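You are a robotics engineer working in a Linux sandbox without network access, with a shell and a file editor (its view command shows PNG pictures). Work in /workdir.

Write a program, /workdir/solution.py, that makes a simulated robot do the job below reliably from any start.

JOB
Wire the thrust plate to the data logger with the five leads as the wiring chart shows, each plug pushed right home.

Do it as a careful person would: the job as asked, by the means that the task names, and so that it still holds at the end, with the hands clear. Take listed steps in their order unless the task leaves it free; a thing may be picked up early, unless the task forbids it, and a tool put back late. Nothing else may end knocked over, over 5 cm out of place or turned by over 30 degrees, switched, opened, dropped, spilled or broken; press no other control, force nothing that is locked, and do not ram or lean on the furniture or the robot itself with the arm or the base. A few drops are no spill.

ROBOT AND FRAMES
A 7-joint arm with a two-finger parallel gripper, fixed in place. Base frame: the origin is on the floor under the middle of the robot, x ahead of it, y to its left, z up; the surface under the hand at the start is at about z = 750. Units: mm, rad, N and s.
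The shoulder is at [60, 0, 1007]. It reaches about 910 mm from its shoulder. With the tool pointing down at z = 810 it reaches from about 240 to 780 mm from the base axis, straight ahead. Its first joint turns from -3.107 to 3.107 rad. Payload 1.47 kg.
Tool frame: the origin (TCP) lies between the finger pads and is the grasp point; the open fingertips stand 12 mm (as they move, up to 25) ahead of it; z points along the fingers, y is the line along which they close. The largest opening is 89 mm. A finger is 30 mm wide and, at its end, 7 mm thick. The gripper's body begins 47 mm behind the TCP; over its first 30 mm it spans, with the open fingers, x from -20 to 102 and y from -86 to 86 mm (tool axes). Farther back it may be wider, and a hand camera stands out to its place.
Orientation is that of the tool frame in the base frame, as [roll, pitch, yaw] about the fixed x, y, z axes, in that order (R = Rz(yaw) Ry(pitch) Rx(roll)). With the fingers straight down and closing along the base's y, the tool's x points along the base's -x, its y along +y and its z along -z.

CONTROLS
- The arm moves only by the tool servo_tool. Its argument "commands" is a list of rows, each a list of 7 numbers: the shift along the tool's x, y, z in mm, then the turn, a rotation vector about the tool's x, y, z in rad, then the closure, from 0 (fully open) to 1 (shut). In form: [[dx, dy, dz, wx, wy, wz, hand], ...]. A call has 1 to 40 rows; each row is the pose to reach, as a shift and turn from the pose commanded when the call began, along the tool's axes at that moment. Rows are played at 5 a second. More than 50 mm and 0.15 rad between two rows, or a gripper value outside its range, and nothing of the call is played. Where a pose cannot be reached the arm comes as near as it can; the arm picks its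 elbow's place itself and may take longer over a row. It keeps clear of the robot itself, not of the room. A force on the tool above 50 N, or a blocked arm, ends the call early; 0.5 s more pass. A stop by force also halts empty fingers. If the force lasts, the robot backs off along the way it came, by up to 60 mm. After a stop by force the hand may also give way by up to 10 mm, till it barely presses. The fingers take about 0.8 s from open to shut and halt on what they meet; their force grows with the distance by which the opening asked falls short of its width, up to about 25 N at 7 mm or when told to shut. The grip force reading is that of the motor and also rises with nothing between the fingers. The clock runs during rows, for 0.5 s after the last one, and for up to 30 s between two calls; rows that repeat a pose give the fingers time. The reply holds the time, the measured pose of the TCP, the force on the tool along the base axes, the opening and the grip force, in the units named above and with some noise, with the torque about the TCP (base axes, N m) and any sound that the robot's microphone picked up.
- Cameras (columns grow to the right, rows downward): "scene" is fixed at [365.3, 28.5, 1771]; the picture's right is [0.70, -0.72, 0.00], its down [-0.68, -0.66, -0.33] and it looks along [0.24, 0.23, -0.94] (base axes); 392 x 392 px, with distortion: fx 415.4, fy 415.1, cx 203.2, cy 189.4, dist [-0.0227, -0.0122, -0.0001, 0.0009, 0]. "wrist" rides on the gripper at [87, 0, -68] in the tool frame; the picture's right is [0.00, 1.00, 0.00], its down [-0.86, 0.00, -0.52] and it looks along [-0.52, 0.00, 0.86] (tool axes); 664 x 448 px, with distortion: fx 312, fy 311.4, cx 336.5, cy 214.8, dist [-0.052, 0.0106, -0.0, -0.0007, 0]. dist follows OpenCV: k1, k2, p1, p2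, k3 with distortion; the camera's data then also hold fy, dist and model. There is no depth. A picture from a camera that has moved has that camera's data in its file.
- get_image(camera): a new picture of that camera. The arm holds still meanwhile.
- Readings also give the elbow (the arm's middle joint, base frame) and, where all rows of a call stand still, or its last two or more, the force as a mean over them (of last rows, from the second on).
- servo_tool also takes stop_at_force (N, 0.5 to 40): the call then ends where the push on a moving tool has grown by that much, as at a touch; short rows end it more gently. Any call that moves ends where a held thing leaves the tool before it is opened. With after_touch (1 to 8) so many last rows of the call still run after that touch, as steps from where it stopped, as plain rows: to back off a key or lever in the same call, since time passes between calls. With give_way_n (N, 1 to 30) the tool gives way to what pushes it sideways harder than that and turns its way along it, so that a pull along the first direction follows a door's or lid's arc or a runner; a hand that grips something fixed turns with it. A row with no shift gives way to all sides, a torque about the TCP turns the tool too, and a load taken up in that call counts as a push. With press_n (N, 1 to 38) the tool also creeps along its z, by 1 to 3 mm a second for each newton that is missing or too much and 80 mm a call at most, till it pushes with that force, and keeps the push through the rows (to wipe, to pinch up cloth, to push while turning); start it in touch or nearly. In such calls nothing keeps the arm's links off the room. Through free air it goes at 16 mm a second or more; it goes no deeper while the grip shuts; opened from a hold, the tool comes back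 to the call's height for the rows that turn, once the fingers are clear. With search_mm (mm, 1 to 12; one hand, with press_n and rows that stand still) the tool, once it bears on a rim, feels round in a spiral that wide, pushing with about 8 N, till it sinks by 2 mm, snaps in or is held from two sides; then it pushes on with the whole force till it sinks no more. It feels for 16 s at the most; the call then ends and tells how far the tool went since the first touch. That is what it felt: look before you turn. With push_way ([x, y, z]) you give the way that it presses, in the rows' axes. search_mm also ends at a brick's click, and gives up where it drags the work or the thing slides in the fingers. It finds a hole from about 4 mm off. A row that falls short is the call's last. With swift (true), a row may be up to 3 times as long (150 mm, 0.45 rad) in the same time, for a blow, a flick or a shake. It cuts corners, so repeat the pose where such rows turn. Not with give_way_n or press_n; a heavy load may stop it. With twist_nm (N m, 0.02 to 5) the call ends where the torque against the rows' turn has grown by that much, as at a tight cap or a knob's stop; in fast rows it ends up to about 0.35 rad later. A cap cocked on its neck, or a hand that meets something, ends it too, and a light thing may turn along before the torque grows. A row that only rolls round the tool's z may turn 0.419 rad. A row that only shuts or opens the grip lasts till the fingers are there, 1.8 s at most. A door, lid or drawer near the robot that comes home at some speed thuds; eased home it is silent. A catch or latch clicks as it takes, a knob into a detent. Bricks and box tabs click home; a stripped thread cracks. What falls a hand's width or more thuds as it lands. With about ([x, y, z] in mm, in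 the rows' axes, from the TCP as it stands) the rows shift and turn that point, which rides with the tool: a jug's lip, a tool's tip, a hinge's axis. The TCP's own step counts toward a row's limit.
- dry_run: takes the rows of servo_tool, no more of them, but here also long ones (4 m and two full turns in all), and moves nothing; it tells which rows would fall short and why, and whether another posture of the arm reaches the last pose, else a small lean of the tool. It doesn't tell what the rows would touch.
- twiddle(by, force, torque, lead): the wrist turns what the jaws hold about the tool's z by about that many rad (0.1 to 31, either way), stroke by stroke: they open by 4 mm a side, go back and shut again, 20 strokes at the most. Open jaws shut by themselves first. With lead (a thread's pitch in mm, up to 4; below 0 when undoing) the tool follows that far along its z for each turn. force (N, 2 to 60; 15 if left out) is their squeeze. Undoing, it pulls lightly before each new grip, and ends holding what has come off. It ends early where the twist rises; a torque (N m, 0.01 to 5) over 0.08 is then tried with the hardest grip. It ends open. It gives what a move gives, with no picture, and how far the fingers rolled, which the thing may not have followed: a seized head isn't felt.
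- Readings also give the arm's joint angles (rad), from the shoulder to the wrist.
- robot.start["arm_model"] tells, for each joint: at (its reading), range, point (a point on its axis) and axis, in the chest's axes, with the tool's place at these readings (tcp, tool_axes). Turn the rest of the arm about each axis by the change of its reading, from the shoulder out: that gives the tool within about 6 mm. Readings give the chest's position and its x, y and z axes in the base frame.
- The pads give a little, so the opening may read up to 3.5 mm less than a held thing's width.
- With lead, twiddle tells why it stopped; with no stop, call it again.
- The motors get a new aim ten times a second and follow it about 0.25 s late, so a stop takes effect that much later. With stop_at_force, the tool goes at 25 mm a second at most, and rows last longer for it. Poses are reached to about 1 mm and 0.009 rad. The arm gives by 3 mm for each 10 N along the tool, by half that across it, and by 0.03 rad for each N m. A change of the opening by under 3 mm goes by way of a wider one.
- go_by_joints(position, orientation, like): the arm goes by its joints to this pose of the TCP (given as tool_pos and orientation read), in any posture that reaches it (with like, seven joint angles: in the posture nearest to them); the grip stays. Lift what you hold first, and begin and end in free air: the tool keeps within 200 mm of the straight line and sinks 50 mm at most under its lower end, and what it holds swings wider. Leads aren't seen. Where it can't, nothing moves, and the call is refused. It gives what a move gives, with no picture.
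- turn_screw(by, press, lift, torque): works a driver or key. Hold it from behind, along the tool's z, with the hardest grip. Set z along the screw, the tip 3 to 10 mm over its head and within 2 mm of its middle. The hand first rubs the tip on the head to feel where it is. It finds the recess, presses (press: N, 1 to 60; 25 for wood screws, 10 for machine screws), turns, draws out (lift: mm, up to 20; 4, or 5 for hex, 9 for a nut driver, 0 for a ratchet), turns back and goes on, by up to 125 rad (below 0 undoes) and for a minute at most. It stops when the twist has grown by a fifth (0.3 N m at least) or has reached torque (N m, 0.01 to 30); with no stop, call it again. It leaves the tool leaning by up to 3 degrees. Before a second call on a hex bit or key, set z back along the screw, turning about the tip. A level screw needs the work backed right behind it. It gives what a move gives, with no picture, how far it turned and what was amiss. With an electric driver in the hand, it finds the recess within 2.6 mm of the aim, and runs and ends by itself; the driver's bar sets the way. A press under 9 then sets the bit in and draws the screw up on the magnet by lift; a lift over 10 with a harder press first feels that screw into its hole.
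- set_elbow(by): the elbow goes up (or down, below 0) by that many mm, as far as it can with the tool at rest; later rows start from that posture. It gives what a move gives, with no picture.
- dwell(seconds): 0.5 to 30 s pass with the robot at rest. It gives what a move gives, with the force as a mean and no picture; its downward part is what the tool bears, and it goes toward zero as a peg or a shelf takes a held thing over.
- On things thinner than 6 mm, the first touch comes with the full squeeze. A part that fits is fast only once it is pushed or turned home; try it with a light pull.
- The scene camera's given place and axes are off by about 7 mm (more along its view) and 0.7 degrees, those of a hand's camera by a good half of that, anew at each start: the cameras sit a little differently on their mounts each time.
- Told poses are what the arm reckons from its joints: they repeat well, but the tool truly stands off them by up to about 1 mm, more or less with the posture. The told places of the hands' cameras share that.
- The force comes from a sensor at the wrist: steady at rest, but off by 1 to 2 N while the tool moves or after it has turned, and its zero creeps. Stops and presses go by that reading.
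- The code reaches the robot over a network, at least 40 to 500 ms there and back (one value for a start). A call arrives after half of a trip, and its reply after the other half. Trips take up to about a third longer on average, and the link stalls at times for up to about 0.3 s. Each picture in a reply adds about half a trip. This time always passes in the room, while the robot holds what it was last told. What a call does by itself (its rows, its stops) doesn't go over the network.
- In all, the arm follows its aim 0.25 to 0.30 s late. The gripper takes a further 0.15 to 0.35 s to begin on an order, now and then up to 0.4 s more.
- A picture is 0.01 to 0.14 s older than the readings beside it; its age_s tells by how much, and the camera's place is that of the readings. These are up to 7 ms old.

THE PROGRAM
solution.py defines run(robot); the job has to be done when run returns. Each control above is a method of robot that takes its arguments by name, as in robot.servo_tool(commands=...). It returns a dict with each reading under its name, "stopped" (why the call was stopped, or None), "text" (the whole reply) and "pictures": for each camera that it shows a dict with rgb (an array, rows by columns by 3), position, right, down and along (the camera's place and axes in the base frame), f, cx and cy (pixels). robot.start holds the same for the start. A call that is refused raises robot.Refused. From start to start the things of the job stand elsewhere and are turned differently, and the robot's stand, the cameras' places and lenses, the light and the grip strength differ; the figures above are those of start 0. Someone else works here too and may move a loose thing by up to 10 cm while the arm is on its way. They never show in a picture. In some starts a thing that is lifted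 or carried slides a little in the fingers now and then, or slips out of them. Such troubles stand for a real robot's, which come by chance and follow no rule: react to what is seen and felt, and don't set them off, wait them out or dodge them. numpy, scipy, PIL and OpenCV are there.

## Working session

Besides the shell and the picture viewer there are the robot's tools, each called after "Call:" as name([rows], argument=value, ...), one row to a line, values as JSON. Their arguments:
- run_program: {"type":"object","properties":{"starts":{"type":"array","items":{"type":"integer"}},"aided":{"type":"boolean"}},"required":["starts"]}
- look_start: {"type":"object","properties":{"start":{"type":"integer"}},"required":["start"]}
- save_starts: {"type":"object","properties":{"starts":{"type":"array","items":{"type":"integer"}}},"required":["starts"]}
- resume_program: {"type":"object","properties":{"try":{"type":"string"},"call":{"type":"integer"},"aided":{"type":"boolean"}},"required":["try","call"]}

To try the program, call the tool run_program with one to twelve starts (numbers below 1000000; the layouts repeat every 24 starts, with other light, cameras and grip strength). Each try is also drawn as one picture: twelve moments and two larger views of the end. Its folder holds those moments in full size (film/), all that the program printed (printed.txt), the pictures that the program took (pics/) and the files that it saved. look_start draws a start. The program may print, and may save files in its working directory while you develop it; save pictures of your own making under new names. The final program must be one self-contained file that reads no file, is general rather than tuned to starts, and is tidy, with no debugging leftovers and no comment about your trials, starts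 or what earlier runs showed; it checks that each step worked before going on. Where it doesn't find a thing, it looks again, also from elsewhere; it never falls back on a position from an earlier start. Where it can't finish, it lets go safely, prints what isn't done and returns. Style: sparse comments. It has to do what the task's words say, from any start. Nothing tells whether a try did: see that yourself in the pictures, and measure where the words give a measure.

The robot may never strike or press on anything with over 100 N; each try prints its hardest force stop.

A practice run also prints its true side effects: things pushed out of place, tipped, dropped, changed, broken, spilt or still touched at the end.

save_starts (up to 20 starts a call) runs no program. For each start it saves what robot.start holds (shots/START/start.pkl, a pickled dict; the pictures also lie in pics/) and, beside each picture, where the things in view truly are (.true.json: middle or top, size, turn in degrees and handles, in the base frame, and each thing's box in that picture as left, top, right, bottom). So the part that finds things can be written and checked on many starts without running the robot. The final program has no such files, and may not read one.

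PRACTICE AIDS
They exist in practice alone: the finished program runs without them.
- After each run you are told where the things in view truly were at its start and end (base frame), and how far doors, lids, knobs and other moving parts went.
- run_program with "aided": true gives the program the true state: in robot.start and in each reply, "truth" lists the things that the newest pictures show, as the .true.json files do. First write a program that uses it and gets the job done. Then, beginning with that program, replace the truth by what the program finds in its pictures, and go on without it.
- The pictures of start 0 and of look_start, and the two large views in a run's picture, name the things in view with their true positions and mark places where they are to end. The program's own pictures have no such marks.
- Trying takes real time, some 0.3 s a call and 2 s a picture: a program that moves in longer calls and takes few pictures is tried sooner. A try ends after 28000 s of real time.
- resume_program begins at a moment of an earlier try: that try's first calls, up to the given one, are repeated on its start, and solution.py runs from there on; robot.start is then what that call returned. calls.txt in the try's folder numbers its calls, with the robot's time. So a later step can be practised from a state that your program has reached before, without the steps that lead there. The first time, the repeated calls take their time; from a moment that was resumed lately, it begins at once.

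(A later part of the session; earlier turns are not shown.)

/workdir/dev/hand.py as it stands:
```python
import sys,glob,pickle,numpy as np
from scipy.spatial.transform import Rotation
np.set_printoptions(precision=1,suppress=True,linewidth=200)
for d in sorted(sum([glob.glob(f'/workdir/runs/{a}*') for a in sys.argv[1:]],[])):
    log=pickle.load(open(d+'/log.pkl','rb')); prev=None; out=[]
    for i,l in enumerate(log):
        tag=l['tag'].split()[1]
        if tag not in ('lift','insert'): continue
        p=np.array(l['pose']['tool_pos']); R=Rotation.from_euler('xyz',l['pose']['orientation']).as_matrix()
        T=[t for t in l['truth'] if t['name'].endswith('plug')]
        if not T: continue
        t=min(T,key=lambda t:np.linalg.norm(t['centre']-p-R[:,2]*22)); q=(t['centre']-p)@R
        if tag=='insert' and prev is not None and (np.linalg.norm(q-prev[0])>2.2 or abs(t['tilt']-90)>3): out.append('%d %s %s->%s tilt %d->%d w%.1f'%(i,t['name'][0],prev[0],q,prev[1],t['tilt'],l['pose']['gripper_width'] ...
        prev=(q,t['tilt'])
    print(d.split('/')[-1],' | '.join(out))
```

Call:
run_program(starts=[195,200,208,215,206,210,207,192,194,198], aided=true)

```text
start 195: the program ran to its end; ended at 437 s after 208 calls; force stops 0; side effects: none; picture: runs/014_start195/film.png
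truly, at the start (base frame, mm): white lead middle [444.0, 178.0, 756.0]; white plug middle [480.0, 347.0, 757.0], turned -37.0 degrees; white plug middle [513.0, 5.0, 757.0], turned -146.0 degrees; red lead middle [492.0, 181.0, 753.0]; red plug middle [498.0, 475.0, 757.0], turned 179.0 degrees; red plug middle [491.0, -113.0, 757.0], turned 1.0 degrees; green lead middle [316.0, 91.0, 754.0]; green plug middle [307.0, 325.0, 758.0], turned 179.0 degrees; green plug middle [326.0, -143.0, 757.0], turned 1.0 degrees; blue lead middle [389.0, 195.0, 753.0]; blue plug middle [384.0, 489.0, 757.0], turned -179.0 degrees; blue plug middle [395.0, -100.0, 757.0], turned 1.0 degrees; yellow lead middle [324.0, 227.0, 754.0]; yellow plug middle [348.0, 458.0, 757.0], turned 176.0 degrees; yellow plug middle [328.0, -3.0, 758.0], turned 9.0 degrees; mug middle [590.0, -370.0, 972.0], turned -120.0 degrees
truly, at the end (base frame, mm): white lead middle [417.0, 198.0, 770.0]; white plug middle [517.0, 246.0, 784.0], turned -90.0 degrees; white plug middle [517.0, 134.0, 784.0], turned -90.0 degrees; red lead middle [413.0, 239.0, 762.0]; red plug middle [518.0, 454.0, 784.0], turned 90.0 degrees; red plug middle [518.0, 30.0, 784.0], turned 90.0 degrees; green lead middle [424.0, 136.0, 774.0]; green plug middle [518.0, 297.0, 785.0], turned 91.0 degrees; green plug middle [518.0, -22.0, 785.0], turned 90.0 degrees; blue lead middle [410.0, 136.0, 763.0]; blue plug middle [519.0, 350.0, 784.0], turned 90.0 degrees; blue plug middle [518.0, -74.0, 784.0], turned 89.0 degrees; yellow lead middle [425.0, 238.0, 774.0]; yellow plug middle [518.0, 402.0, 784.0], turned 91.0 degrees; yellow plug middle [518.0, 82.0, 785.0], turned 89.0 degrees

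start 200: the program ran to its end; ended at 403 s after 191 calls; force stops 0; side effects: none; picture: runs/014_start200/film.png
truly, at the start (base frame, mm): white lead middle [547.0, 207.0, 753.0]; white plug middle [571.0, 399.0, 757.0], turned 168.0 degrees; white plug middle [540.0, 15.0, 757.0], turned -1.0 degrees; red lead middle [526.0, 275.0, 753.0]; red plug middle [553.0, 568.0, 757.0], turned 175.0 degrees; red plug middle [500.0, -19.0, 757.0], turned -5.0 degrees; green lead middle [443.0, 270.0, 754.0]; green plug middle [370.0, 486.0, 758.0], turned -150.0 degrees; green plug middle [461.0, 37.0, 757.0], turned 0.0 degrees; blue lead middle [443.0, 314.0, 753.0]; blue plug middle [464.0, 608.0, 757.0], turned 176.0 degrees; blue plug middle [426.0, 20.0, 757.0], turned -4.0 degrees; yellow lead middle [385.0, 355.0, 753.0]; yellow plug middle [388.0, 121.0, 757.0], turned 1.0 degrees; mug middle [640.0, -270.0, 972.0], turned -120.0 degrees
truly, at the end (base frame, mm): white lead middle [466.0, 281.0, 768.0]; white plug middle [567.0, 346.0, 785.0], turned 90.0 degrees; white plug middle [567.0, 234.0, 784.0], turned 90.0 degrees; red lead middle [465.0, 338.0, 762.0]; red plug middle [568.0, 554.0, 784.0], turned 90.0 degrees; red plug middle [568.0, 130.0, 784.0], turned 90.0 degrees; green lead middle [476.0, 235.0, 768.0]; green plug middle [568.0, 398.0, 785.0], turned 90.0 degrees; green plug middle [568.0, 78.0, 784.0], turned 90.0 degrees; blue lead middle [461.0, 238.0, 763.0]; blue plug middle [568.0, 450.0, 784.0], turned 90.0 degrees; blue plug middle [568.0, 26.0, 785.0], turned 90.0 degrees; yellow lead middle [475.0, 339.0, 773.0]; yellow plug middle [568.0, 502.0, 785.0], turned 90.0 degrees; yellow plug middle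 [568.0, 182.0, 785.0], turned 90.0 degrees

start 208: the program ran to its end; ended at 502 s after 213 calls; force stops 0; side effects: none; picture: runs/014_start208/film.png
truly, at the start (base frame, mm): white lead middle [559.0, 242.0, 753.0]; white plug middle [573.0, 433.0, 757.0], turned 178.0 degrees; white plug middle [547.0, 50.0, 757.0], turned -1.0 degrees; red lead middle [536.0, 364.0, 753.0]; red plug middle [569.0, 657.0, 757.0], turned 174.0 degrees; red plug middle [504.0, 71.0, 757.0], turned -6.0 degrees; green lead middle [457.0, 357.0, 753.0]; green plug middle [471.0, 591.0, 757.0], turned 177.0 degrees; green plug middle [443.0, 123.0, 757.0], turned -3.0 degrees; blue lead middle [487.0, 307.0, 753.0]; blue plug middle [525.0, 599.0, 757.0], turned 173.0 degrees; blue plug middle [449.0, 15.0, 757.0], turned -7.0 degrees; yellow lead middle [368.0, 248.0, 753.0]; yellow plug middle [357.0, 482.0, 757.0], turned -177.0 degrees; yellow plug middle [379.0, 14.0, 757.0], turned 3.0 degrees
truly, at the end (base frame, mm): white lead middle [465.0, 285.0, 767.0]; white plug middle [567.0, 346.0, 784.0], turned 90.0 degrees; white plug middle [567.0, 234.0, 784.0], turned 90.0 degrees; red lead middle [462.0, 339.0, 764.0]; red plug middle [568.0, 554.0, 784.0], turned 90.0 degrees; red plug middle [568.0, 130.0, 785.0], turned 90.0 degrees; green lead middle [475.0, 235.0, 772.0]; green plug middle [568.0, 398.0, 784.0], turned 90.0 degrees; green plug middle [568.0, 78.0, 784.0], turned 90.0 degrees; blue lead middle [464.0, 239.0, 763.0]; blue plug middle [568.0, 450.0, 784.0], turned 90.0 degrees; blue plug middle [568.0, 26.0, 785.0], turned 90.0 degrees; yellow lead middle [476.0, 338.0, 772.0]; yellow plug middle [568.0, 502.0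, 785.0], turned 90.0 degrees; yellow plug middle [568.0, 182.0, 784.0], turned 90.0 degrees

start 215: the program ran to its end; ended at 569 s after 241 calls; force stops 0; side effects: none; picture: runs/014_start215/film.png
truly, at the start (base frame, mm): white lead middle [521.0, 181.0, 755.0]; white plug middle [528.0, 372.0, 757.0], turned 176.0 degrees; white plug middle [564.0, 3.0, 758.0], turned 34.0 degrees; red lead middle [533.0, 208.0, 753.0]; red plug middle [553.0, 499.0, 757.0], turned 177.0 degrees; red plug middle [528.0, -83.0, 757.0], turned 1.0 degrees; green lead middle [455.0, 290.0, 753.0]; green plug middle [456.0, 524.0, 757.0], turned 180.0 degrees; green plug middle [455.0, 55.0, 757.0], turned 0.0 degrees; blue lead middle [431.0, 259.0, 753.0]; blue plug middle [421.0, 553.0, 757.0], turned -178.0 degrees; blue plug middle [441.0, -35.0, 757.0], turned 2.0 degrees; yellow lead middle [383.0, 229.0, 753.0]; yellow plug middle [369.0, 463.0, 757.0], turned -177.0 degrees; yellow plug middle [396.0, -5.0, 757.0], turned 3.0 degrees; mug middle [640.0, -320.0, 972.0], turned -120.0 degrees
truly, at the end (base frame, mm): white lead middle [471.0, 226.0, 776.0]; white plug middle [567.0, 296.0, 784.0], turned 90.0 degrees; white plug middle [566.0, 183.0, 785.0], turned 91.0 degrees; red lead middle [470.0, 280.0, 764.0]; red plug middle [569.0, 504.0, 784.0], turned 90.0 degrees; red plug middle [568.0, 80.0, 784.0], turned 90.0 degrees; green lead middle [478.0, 196.0, 765.0]; green plug middle [568.0, 348.0, 784.0], turned 90.0 degrees; green plug middle [568.0, 28.0, 785.0], turned 89.0 degrees; blue lead middle [459.0, 191.0, 764.0]; blue plug middle [568.0, 400.0, 784.0], turned 90.0 degrees; blue plug middle [568.0, -24.0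, 785.0], turned 90.0 degrees; yellow lead middle [479.0, 277.0, 783.0]; yellow plug middle [568.0, 452.0, 785.0], turned 91.0 degrees; yellow plug middle [568.0, 132.0, 784.0], turned 90.0 degrees

start 206: the program ran to its end; ended at 517 s after 231 calls; force stops 0; side effects: none; picture: runs/014_start206/film.png
truly, at the start (base frame, mm): white lead middle [508.0, 216.0, 758.0]; white plug middle [517.0, 409.0, 758.0], turned 105.0 degrees; white plug middle [482.0, 25.0, 758.0], turned -109.0 degrees; red lead middle [558.0, 206.0, 753.0]; red plug middle [544.0, 494.0, 757.0], turned -164.0 degrees; red plug middle [545.0, -84.0, 757.0], turned 2.0 degrees; green lead middle [469.0, 211.0, 753.0]; green plug middle [480.0, 445.0, 757.0], turned 177.0 degrees; green plug middle [458.0, -23.0, 757.0], turned -3.0 degrees; blue lead middle [431.0, 229.0, 753.0]; blue plug middle [456.0, 522.0, 757.0], turned 175.0 degrees; blue plug middle [406.0, -64.0, 757.0], turned -5.0 degrees; yellow lead middle [365.0, 241.0, 753.0]; yellow plug middle [359.0, 476.0, 757.0], turned -178.0 degrees; yellow plug middle [371.0, 7.0, 757.0], turned 2.0 degrees
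truly, at the end (base frame, mm): white lead middle [465.0, 242.0, 772.0]; white plug middle [567.0, 296.0, 784.0], turned -140.0 degrees; white plug middle [567.0, 184.0, 784.0], turned 57.0 degrees; red lead middle [464.0, 287.0, 763.0]; red plug middle [568.0, 503.0, 784.0], turned 92.0 degrees; red plug middle [568.0, 80.0, 784.0], turned 90.0 degrees; green lead middle [477.0, 184.0, 765.0]; green plug middle [568.0, 348.0, 784.0], turned 90.0 degrees; green plug middle [568.0, 28.0, 785.0], turned 90.0 degrees; blue lead middle [461.0, 187.0, 763.0]; blue plug middle [568.0, 400.0, 784.0], turned 90.0 degrees; blue plug middle [568.0, -24.0, 785.0], turned 90.0 degrees; yellow lead middle [477.0, 288.0, 769.0]; yellow plug middle [568.0, 452.0, 785.0], turned 90.0 degrees; yellow plug middle [568.0, 132.0, 785.0], turned 90.0 degrees

start 210: the program ran to its end; ended at 765 s after 357 calls; force stops 0; side effects: none; picture: runs/014_start210/film.png
truly, at the start (base frame, mm): white lead middle [537.0, 318.0, 753.0]; white plug middle [529.0, 511.0, 757.0], turned -178.0 degrees; white plug middle [546.0, 126.0, 757.0], turned 2.0 degrees; red lead middle [502.0, 307.0, 753.0]; red plug middle [499.0, 602.0, 757.0], turned -179.0 degrees; red plug middle [506.0, 13.0, 757.0], turned 1.0 degrees; green lead middle [469.0, 291.0, 753.0]; green plug middle [474.0, 525.0, 757.0], turned 179.0 degrees; green plug middle [464.0, 56.0, 757.0], turned -1.0 degrees; blue lead middle [415.0, 306.0, 753.0]; blue plug middle [421.0, 600.0, 757.0], turned 179.0 degrees; blue plug middle [410.0, 11.0, 757.0], turned -1.0 degrees; yellow lead middle [377.0, 290.0, 753.0]; yellow plug middle [378.0, 525.0, 757.0], turned 180.0 degrees; yellow plug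 middle [376.0, 56.0, 757.0], turned 0.0 degrees; mug middle [640.0, -220.0, 972.0], turned -120.0 degrees
truly, at the end (base frame, mm): white lead middle [468.0, 326.0, 767.0]; white plug middle [567.0, 396.0, 784.0], turned 90.0 degrees; white plug middle [567.0, 284.0, 784.0], turned 90.0 degrees; red lead middle [488.0, 334.0, 758.0]; red plug middle [458.0, 545.0, 758.0], turned -122.0 degrees; red plug middle [568.0, 180.0, 784.0], turned 90.0 degrees; green lead middle [477.0, 284.0, 765.0]; green plug middle [568.0, 448.0, 784.0], turned 90.0 degrees; green plug middle [568.0, 128.0, 784.0], turned 90.0 degrees; blue lead middle [457.0, 289.0, 764.0]; blue plug middle [568.0, 499.0, 784.0], turned 91.0 degrees; blue plug middle [568.0, 76.0, 784.0], turned 89.0 degrees; yellow lead middle [476.0, 384.0, 773.0]; yellow plug middle [569.0, 552.0, 785.0], turned 90.0 degrees; yellow plug middle [568.0, 232.0, 784.0], turned 89.0 degrees
Not done: the red plug is not home in socket A.

start 207: the program ran to its end; ended at 538 s after 241 calls; force stops 0; side effects: none; picture: runs/014_start207/film.png
truly, at the start (base frame, mm): white lead middle [497.0, 190.0, 753.0]; white plug middle [503.0, 382.0, 759.0], turned 177.0 degrees; white plug middle [504.0, -3.0, 757.0], turned 3.0 degrees; red lead middle [471.0, 209.0, 753.0]; red plug middle [446.0, 502.0, 757.0], turned -177.0 degrees; red plug middle [497.0, -85.0, 757.0], turned 5.0 degrees; green lead middle [368.0, 77.0, 753.0]; green plug middle [417.0, 307.0, 757.0], turned 168.0 degrees; green plug middle [316.0, -152.0, 757.0], turned -14.0 degrees; blue lead middle [439.0, 254.0, 753.0]; blue plug middle [510.0, 537.0, 757.0], turned 174.0 degrees; blue plug middle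 [375.0, -31.0, 757.0], turned -14.0 degrees; yellow lead middle [319.0, 197.0, 753.0]; yellow plug middle [314.0, 431.0, 757.0], turned -179.0 degrees; yellow plug middle [323.0, -37.0, 757.0], turned 1.0 degrees
truly, at the end (base frame, mm): white lead middle [415.0, 188.0, 768.0]; white plug middle [516.0, 246.0, 785.0], turned 90.0 degrees; white plug middle [517.0, 134.0, 784.0], turned 90.0 degrees; red lead middle [415.0, 235.0, 763.0]; red plug middle [519.0, 454.0, 784.0], turned 90.0 degrees; red plug middle [518.0, 30.0, 784.0], turned 89.0 degrees; green lead middle [425.0, 135.0, 769.0]; green plug middle [518.0, 298.0, 784.0], turned 91.0 degrees; green plug middle [518.0, -22.0, 785.0], turned 90.0 degrees; blue lead middle [413.0, 142.0, 763.0]; blue plug middle [518.0, 350.0, 784.0], turned 90.0 degrees; blue plug middle [518.0, -74.0, 784.0], turned 90.0 degrees; yellow lead middle [425.0, 238.0, 773.0]; yellow plug middle [518.0, 402.0, 785.0], turned 90.0 degrees; yellow plug middle [518.0, 82.0, 784.0], turned 90.0 degrees

start 192: the program ran to its end; ended at 475 s after 207 calls; force stops 0; side effects: none; picture: runs/014_start192/film.png
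truly, at the start (base frame, mm): white lead middle [596.0, 149.0, 753.0]; white plug middle [604.0, 342.0, 757.0], turned 177.0 degrees; white plug middle [587.0, -44.0, 757.0], turned -2.0 degrees; red lead middle [581.0, 129.0, 753.0]; red plug middle [594.0, 423.0, 757.0], turned 175.0 degrees; red plug middle [570.0, -165.0, 757.0], turned -2.0 degrees; green lead middle [523.0, 130.0, 754.0]; green plug middle [475.0, 355.0, 758.0], turned -157.0 degrees; green plug middle [523.0, -103.0, 757.0], turned 0.0 degrees; blue lead middle [506.0, 223.0, 753.0]; blue plug middle [547.0, 513.0, 757.0], turned 176.0 degrees; blue plug middle [469.0, -68.0, 757.0], turned -8.0 degrees; yellow lead middle [422.0, 206.0, 753.0]; yellow plug middle [415.0, 441.0, 757.0], turned -178.0 degrees; yellow plug middle [430.0, -28.0, 757.0], turned 2.0 degrees
truly, at the end (base frame, mm): white lead middle [517.0, 176.0, 766.0]; white plug middle [617.0, 246.0, 784.0], turned 90.0 degrees; white plug middle [616.0, 134.0, 785.0], turned 90.0 degrees; red lead middle [522.0, 231.0, 766.0]; red plug middle [618.0, 453.0, 784.0], turned 92.0 degrees; red plug middle [618.0, 30.0, 784.0], turned 89.0 degrees; green lead middle [527.0, 139.0, 765.0]; green plug middle [619.0, 298.0, 784.0], turned 90.0 degrees; green plug middle [618.0, -22.0, 784.0], turned 90.0 degrees; blue lead middle [512.0, 136.0, 763.0]; blue plug middle [618.0, 350.0, 785.0], turned 90.0 degrees; blue plug middle [618.0, -74.0, 785.0], turned 90.0 degrees; yellow lead middle [525.0, 238.0, 773.0]; yellow plug middle [618.0, 402.0, 785.0], turned 90.0 degrees; yellow plug middle [618.0, 82.0, 784.0], turned 90.0 degrees

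start 194: the program ran to its end; ended at 483 s after 209 calls; force stops 0; side effects: none; picture: runs/014_start194/film.png
truly, at the start (base frame, mm): white lead middle [602.0, 190.0, 753.0]; white plug middle [600.0, 382.0, 757.0], turned -179.0 degrees; white plug middle [605.0, -3.0, 757.0], turned 1.0 degrees; red lead middle [565.0, 250.0, 753.0]; red plug middle [585.0, 544.0, 757.0], turned 176.0 degrees; red plug middle [546.0, -43.0, 757.0], turned -4.0 degrees; green lead middle [517.0, 252.0, 753.0]; green plug middle [509.0, 485.0, 757.0], turned 172.0 degrees; green plug middle [509.0, 18.0, 757.0], turned -5.0 degrees; blue lead middle [526.0, 331.0, 753.0]; blue plug middle [569.0, 617.0, 757.0], turned 174.0 degrees; blue plug middle [472.0, 47.0, 757.0], turned -7.0 degrees; yellow lead middle [399.0, 268.0, 753.0]; yellow plug middle [397.0, 503.0, 757.0], turned -180.0 degrees; yellow plug middle [401.0, 34.0, 757.0], turned 0.0 degrees
truly, at the end (base frame, mm): white lead middle [519.0, 221.0, 767.0]; white plug middle [616.0, 296.0, 785.0], turned 90.0 degrees; white plug middle [617.0, 184.0, 784.0], turned 90.0 degrees; red lead middle [515.0, 286.0, 762.0]; red plug middle [618.0, 504.0, 784.0], turned 90.0 degrees; red plug middle [618.0, 80.0, 785.0], turned 90.0 degrees; green lead middle [524.0, 188.0, 771.0]; green plug middle [618.0, 348.0, 785.0], turned 91.0 degrees; green plug middle [618.0, 28.0, 785.0], turned 90.0 degrees; blue lead middle [515.0, 184.0, 768.0]; blue plug middle [618.0, 400.0, 784.0], turned 90.0 degrees; blue plug middle [618.0, -24.0, 785.0], turned 90.0 degrees; yellow lead middle [526.0, 288.0, 773.0]; yellow plug middle [618.0, 452.0, 785.0], turned 90.0 degrees; yellow plug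 middle [618.0, 132.0, 784.0], turned 90.0 degrees

start 198: the program ran to its end; ended at 422 s after 192 calls; force stops 0; side effects: none; picture: runs/014_start198/film.png
truly, at the start (base frame, mm): white lead middle [594.0, 117.0, 753.0]; white plug middle [585.0, 310.0, 757.0], turned -177.0 degrees; white plug middle [604.0, -75.0, 757.0], turned 3.0 degrees; red lead middle [548.0, 189.0, 753.0]; red plug middle [549.0, 484.0, 757.0], turned 180.0 degrees; red plug middle [547.0, -105.0, 757.0], turned 0.0 degrees; green lead middle [517.0, 143.0, 753.0]; green plug middle [525.0, 377.0, 757.0], turned 178.0 degrees; green plug middle [509.0, -92.0, 757.0], turned -2.0 degrees; blue lead middle [463.0, 176.0, 753.0]; blue plug middle [467.0, 470.0, 757.0], turned 179.0 degrees; blue plug middle [460.0, -119.0, 757.0], turned -1.0 degrees; yellow lead middle [424.0, 229.0, 753.0]; yellow plug middle [414.0, 463.0, 757.0], turned -178.0 degrees; yellow plug middle [433.0, -5.0, 757.0], turned 2.0 degrees
truly, at the end (base frame, mm): white lead middle [517.0, 179.0, 767.0]; white plug middle [616.0, 246.0, 785.0], turned 89.0 degrees; white plug middle [616.0, 134.0, 785.0], turned 90.0 degrees; red lead middle [512.0, 238.0, 763.0]; red plug middle [618.0, 454.0, 784.0], turned 91.0 degrees; red plug middle [618.0, 30.0, 784.0], turned 90.0 degrees; green lead middle [527.0, 134.0, 766.0]; green plug middle [618.0, 298.0, 785.0], turned 90.0 degrees; green plug middle [618.0, -22.0, 785.0], turned 90.0 degrees; blue lead middle [508.0, 140.0, 764.0]; blue plug middle [618.0, 350.0, 784.0], turned 91.0 degrees; blue plug middle [618.0, -74.0, 784.0], turned 90.0 degrees; yellow lead middle [525.0, 238.0, 772.0]; yellow plug middle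 [619.0, 402.0, 784.0], turned 90.0 degrees; yellow plug middle [618.0, 82.0, 784.0], turned 90.0 degrees
```

```bash
cd /workdir; python3 dev/sum.py 014; python3 dev/hand.py 014 | grep '[0-9] [a-z] '; grep -h CPU runs/014*/log.txt | tr '\n' ' '
```

```text
014_start192 474s w+@13 PUTDOWN | w+@27 | w-@43 PUTDOWN | w-@56 | r-@71 | r+@86 PUTDOWN | r+@99 | g-@115 | g+@130 | b+@146 | b-@162 | y-@177 | y+@192
014_start194 482s w-@13 PUTDOWN | w-@26 | w+@41 PINCH | [45 descend>move STOP the force on the tool change] | w+@48 PINCH | [52 descend>move STOP the force on the tool change] cable w3.3 | w+@58 push[-4.   1.6  2.2]snap | b+@73 | r+@89 PUTDOWN | r+@103 | r-@119 | g+@134 | g-@149 | b-@164 | y-@179 | y+@194
014_start195 436s w+@13 | r+@29 PUTDOWN | r+@43 | r-@59 PUTDOWN | w-@72 PUTDOWN | w-@86 | r-@101 | b-@116 | b+@131 | y+@146 | y-@162 | g+@177 | g-@193
014_start198 421s w-@13 PUTDOWN | w-@26 | w+@41 PUTDOWN | w+@54 | r-@70 | r+@85 | g+@101 | g-@117 | b+@132 | b-@147 | y-@162 | y+@177
014_start200 402s w-@13 PUTDOWN | w-@26 | r+@41 PUTDOWN | w+@54 | r+@69 | r-@85 | b+@100 | g-@115 | b-@130 | g+@145 | y-@160 | y+@175
014_start206 517s w+@13 w15.3 | r-@29 PUTDOWN | r-@42 | r+@57 PUTDOWN | w-@70 | [74 descend>move STOP the force on the tool change] | w-@77 | [81 descend>move STOP the force on the tool change] | r+@84 | g+@100 thud PUTDOWN | g+@111 | b+@127 | w-@143 PINCH | [147 descend>move STOP the force on the tool change] cable w6.8 | w-@154 w15.0 | g-@169 | b-@184 | y-@199 | y+@215
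014_start207 538s b+@13 PUTDOWN | w-@27 PUTDOWN | w-@41 | r-@56 PUTDOWN | r-@69 | w+@84 PINCH | [88 descend>move STOP the force on the tool change] cable w3.7 | w+@94 push[-3.9  0.2  2.5]NO | r+@120 | b+@135 | b-@151 | g+@166 | g-@182 PUTDOWN | g-@195 | y-@210 push[3.9 0.5 1.8]snap | y+@225
014_start208 501s w-@13 PUTDOWN | w-@26 | r+@41 PUTDOWN | w+@54 PINCH | [58 descend>move STOP the force on the tool change] cable w2.8 | w+@64 push[-1.   0.3  3.2]NO | b+@90 | g+@106 | r+@121 | r-@137 | g-@152 | b-@168 | y-@183 | y+@198
014_start210 764s w-@13 PUTDOWN | w-@26 | w+@41 PUTDOWN | w+@54 | r-@69 | r+@84 PUTDOWN | r+@97 PUTDOWN | r+@110 PUTDOWN | g+@124 | g-@139 | r+@154 PUTDOWN | b+@172 push[ 3.7 -1.8  2.3]snap | b-@188 | y-@207 | r+@226 PUTDOWN | y+@243 push[ 4.1 -1.7  1.1]snap | r+@263 PUTDOWN | r+@281 PUTDOWN | r+@299 PUTDOWN | r+@317 PUTDOWN | r+@337 PUTDOWN
014_start215 568s r+@13 PUTDOWN | w+@27 PUTDOWN | w+@41 | r-@57 PUTDOWN | w-@70 PUTDOWN | w-@91 push[-2.8 -2.5  2.2]NO | r-@117 | r+@133 | g+@149 | g-@165 | [169 descend>move STOP the force on the tool change] | b+@180 | b-@195 | y-@210 | y+@225
014_start192 37 g [ 8.4 -0.4 21.3]->[ 8.1 -0.5 21.1] tilt 97->97 w17.2
014_start207 27 w [ 7.5 -0.  17.4]->[ 7.4  0.  17.5] tilt 77->77 w17.2 | 55 y [ 6.7 -0.3 21.2]->[ 6.3  0.5 21.7] tilt 97->97 w17.2
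014_start208 20 w [ 7.8  0.9 21.3]->[ 7.6  0.9 21.3] tilt 83->84 w17.1 | 33 r [ 3.   1.6 24.8]->[ 4.5  0.1 25.4] tilt 90->91 w17.1 | 37 r [10.2 -0.9 20.1]->[10.8  1.5 19.7] tilt 90->90 w16.7
014_start210 18 w [ 6.4  1.  22.1]->[ 5.9 -1.1 22.4] tilt 90->89 w17.1 | 48 b [ 7.6  0.5 23.9]->[ 5.5 -1.8 22.9] tilt 90->90 w17.1 | 69 y [ 3.4  0.7 25.4]->[ 2.4 -1.7 24.7] tilt 90->90 w17.1
014_start215 28 w [ 5.8 -0.6 19.6]->[ 7.  -0.8 20.1] tilt 79->79 w17.2
CPU 49.289169815 CPU 62.123867215 CPU 57.169420116 CPU 49.686708222 CPU 51.496569252 CPU 66.208587858 CPU 66.818786427 CPU 54.423744147 CPU 110.498307999 CPU 67.198839867 
```

```bash
cd /workdir && ls && wc -l src/*.py && cat src/f_plan.py
```

```text
dev
pics
runs
shots
solution.py
src
start0
view
  117 src/a_head.py
  124 src/b_sockets.py
   85 src/c_chart.py
  122 src/d_plugs.py
  110 src/e_arm.py
  143 src/f_plan.py
  366 src/g_job.py
 1067 total


# Grasps

@lru_cache
def hand_points(opening):
    """Points on the fingers, their links and the camera, in the tool's axes."""
    points = [(x, y, z) for x in (30, 66, 102) for y in (-45, 0, 45) for z in (-47, -62, -77)]
    for back in range(0, 100, 4):
        outer = (np.interp(back, [0, 8, 42, 48, 60, 72, 100], [20.5, 27.5, 27.5, 34.5, 53.5, 62.5, 71.5])
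                 + (opening - OPENING) * (.5 if back < 50 else .2))
        points += [(x * (15 if back < 42 else 20), way * y, FINGERTIP - back)
                   for x in (-1, -.5, 0, .5, 1) for way in (-1, 1) for y in (opening / 2, outer)]
    return np.array(points)


def clearance(pose, opening, things):
    points = pose.at + hand_points(opening) @ pose.axes.T
    near = [thing for thing in things if isinstance(thing, Bench) or np.linalg.norm(thing.at - pose.at) < 110]
    return min([float(thing.distance(points).min()) for thing in near], default=50.)


class Grasp:
    """A pose that takes a plug; nose is the front of the plug's body in the tool's axes once it is held."""

    def __init__(self, pose, opening, plug):
        self.pose, self.opening, self.cost = pose, opening, 0.
        self.upright = pose.angles[2] == 0
        self.nose = (plug.at + plug.along * PLUG_LENGTH / 2 - pose.at) @ pose.axes * [1, 0, 1]

    def placing(self, plug):
        """The pose that brings the held plug to where the given one is."""
        return Pose(plug.at, plug.yaw, *self.pose.angles[1:]).carrying(self.nose, plug.at + plug.along * PLUG_LENGTH / 2)


def straddle(plug, yaw, pitch, roll, height):
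    """The pose with the fingers beside the plug's body, the middle of their ends at that height."""
    ahead = min(12, 8 + 12 * np.sin(pitch)) - 15 * np.cos(pitch)
    return Pose(plug.at, yaw, pitch, roll).carrying([0, 0, FINGERTIP], np.r_[(plug.at + ahead * plug.along)[:2], height])


def lowest_height(view, plug, pose, opening):
    """How low the fingers' ends may go over the table and the cables, and how much cable lies under them."""
    x, y = np.meshgrid(np.linspace(-16, 16, 17), np.outer([-1, 1], np.linspace(PLUG_WIDTH / 2 + 1, opening / 2 + 8, 9)))
    ends = x[..., None] * pose.axes[:, 0] + y[..., None] * pose.axes[:, 1]
    under = (pose.at + FINGERTIP * pose.axes[:, 2] + ends) * [1, 1, 0] + (TABLE + 3) * UP
    cable = view.others(plug.colour, under)
    return TABLE + float(np.max(np.where(cable, 4.3, 1.7) - ends[..., 2])), float(cable.mean())


def pad_area(pitch, bite):
    """How much of a plug's side the pad covers, when the middle of its end is bite below the plug's top."""
    along = np.linspace(-15, 15, 31) * np.cos(pitch)
    on_body = np.abs(along + min(12, 8 + 12 * np.sin(pitch)) - 15 * np.cos(pitch)) < PLUG_LENGTH / 2
    return float((np.clip(bite - along * np.tan(pitch), 0, PLUG_HEIGHT) * on_body).sum() * np.cos(pitch))


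def plan_grasp(arm, view, bench, plug, home, neighbours):
    """The best grasp of a lying plug, or None. An upright one reaches the socket; a leaning one holds the plug askew."""
    yaw, best = arm.within_turn(plug.at, plug.yaw), None
    away = np.sign(plug.across @ bench.inward) or 1.
    for lean, pitch, opening in product((0, .08, .13, .18, .25, .31), (.17, .04, .3, .38, .45, .53, .6), (OPENING, 23)):
        cost = 3 * (lean > 0) + 9 * lean ** 2 + 1.5 * abs(pitch - .17) + .6 * (opening < OPENING)
        if best and cost > best.cost:
            continue
        height, cable = lowest_height(view, plug, straddle(plug, yaw, pitch, lean * away, TABLE), opening)
        grasp = Grasp(straddle(plug, yaw, pitch, lean * away, height), opening, plug)
        poses = [grasp.pose] + [grasp.placing(home)] * int(grasp.upright)
        area = pad_area(pitch, TABLE + PLUG_HEIGHT - height - np.sin(lean) * PLUG_WIDTH / 2)
        stretch = max(arm.stretch(pose) for pose in poses)
        fixed = min(clearance(pose, opening, [bench]) for pose in poses)
        loose = clearance(grasp.pose, opening, neighbours)
        if area > (90 if grasp.upright else 60) and stretch < -3 and fixed > 1.3 and loose > -1.5:
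            grasp.cost = (cost + 250 / area + 3 * cable + 4 * np.exp(-fixed / 3) + 2 * np.exp(-loose / 3)
                          + 2 * np.exp(stretch / 10))
            best = grasp if not best or grasp.cost < best.cost else best
    return best


def crowding(arm, view, bench, plug, neighbours):
    """How awkward a place would be for a lying plug."""
    pose = straddle(plug, plug.yaw, .25, 0, TABLE + 4)
    cables = view.others(plug.colour, patch(plug.at - 5 * UP, plug.along, plug.across, 26, 20, 2.))
    outside = max(bench.depth(plug.at) - 185, abs(bench.side(plug.at)) - 320, arm.stretch(pose) + 15, 0)
    return (12 * cables.mean() + 20 * cables[6:-6].mean() + outside / 4
            + 10 * np.exp(-max(clearance(pose, OPENING, [bench, *neighbours]), -5) / 6))


def free_place(arm, view, bench, plug, grasp, neighbours):
    """A place nearby to lay a held plug, with no pull on its lead."""
    def cost(place):
        pose = grasp.placing(place)
        return (crowding(arm, view, bench, place, neighbours) + np.linalg.norm(place.at - plug.at) / 40
                + 10 * np.exp(-clearance(pose, OPENING, [bench, *neighbours]) / 3) + max(arm.stretch(pose) + 5, 0))

    return min((Plug(plug.colour, plug.at - back * plug.along + aside * plug.across, plug.yaw)
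                for aside in range(-100, 101, 10) for back in abs(aside) / 4 + np.array([0, 15, 30, 50])), key=cost)


def covered(view, plug, homes):
    """Whether another cable lies across the plug, or hangs from a socket over the place of the fingers."""
    if .07 < view.others(plug.colour, patch(plug.at + 7 * UP, plug.along, plug.across, 12, 6, 1.)).mean() < .6:
        return True
    around = patch(plug.at - 5 * plug.along + 12 * UP, plug.along, plug.across, 15, 19, 1.)
    for home in homes:
        raised = np.linalg.norm(around - home.at, axis=-1) < 75
        if home.colour != plug.colour and (raised & (view.sample(view.maps[home.colour], around) > .75)).sum() > 25:
            return True
    return False


def plan_pinch(arm, view, bench, plug, neighbours):
    """The pose that takes the plug's cable at the nearest free stretch, or None."""
    points, seen = view.trace(plug, 260)
    for k in range(2, len(points) - 3):
        if seen[max(k - 6, 0):k + 1].max() < .3:
            break
        along = points[k - 2] - points[k + 2]
        yaw = np.arctan2(along[1], along[0])
        pose = Pose(np.r_[points[k, :2], TABLE + FINGERTIP + .8], arm.within_turn(points[k], yaw))
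        under = patch(points[k], heading(yaw), heading(yaw + np.pi / 2), 17, 12, 1.)
        if (seen[k - 2:k + 3].min() > .4 and view.others(plug.colour, under).mean() < .02 and arm.stretch(pose) < -8
                and clearance(pose, PINCH_OPENING, [bench, plug, *neighbours]) > 2):
            return pose
    return None


def plan_pull(arm, view, bench, plug, pinch, neighbours):
    """Where to draw a pinched cable so that its plug, trailing behind, ends in a free place."""
    span = (plug.at - pinch.at) * [1, 1, 0]

    def cost(goal):
        trail = (plug.at - goal.at) * [1, 1, 0]
        yaw = np.arctan2(trail[1], trail[0])
        drawn = np.linalg.norm(trail) - np.linalg.norm(span)
        place = Plug(plug.colour, plug.at - drawn * heading(yaw), yaw)
        outside = max(bench.depth(goal.at) - 200, arm.stretch(goal) + 8, 45 - drawn, 0,
                      5 - clearance(goal, PINCH_OPENING, [bench, *neighbours]))
        return crowding(arm, view, bench, place, neighbours) + np.linalg.norm(goal.at - pinch.at) / 40 + outside

    away = np.arctan2(-span[1], -span[0])
    return min((pinch.moved(length * heading(away + turn)) for length in (50, 70, 90, 110)
                for turn in np.linspace(-1, 1, 11)), key=cost)
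```

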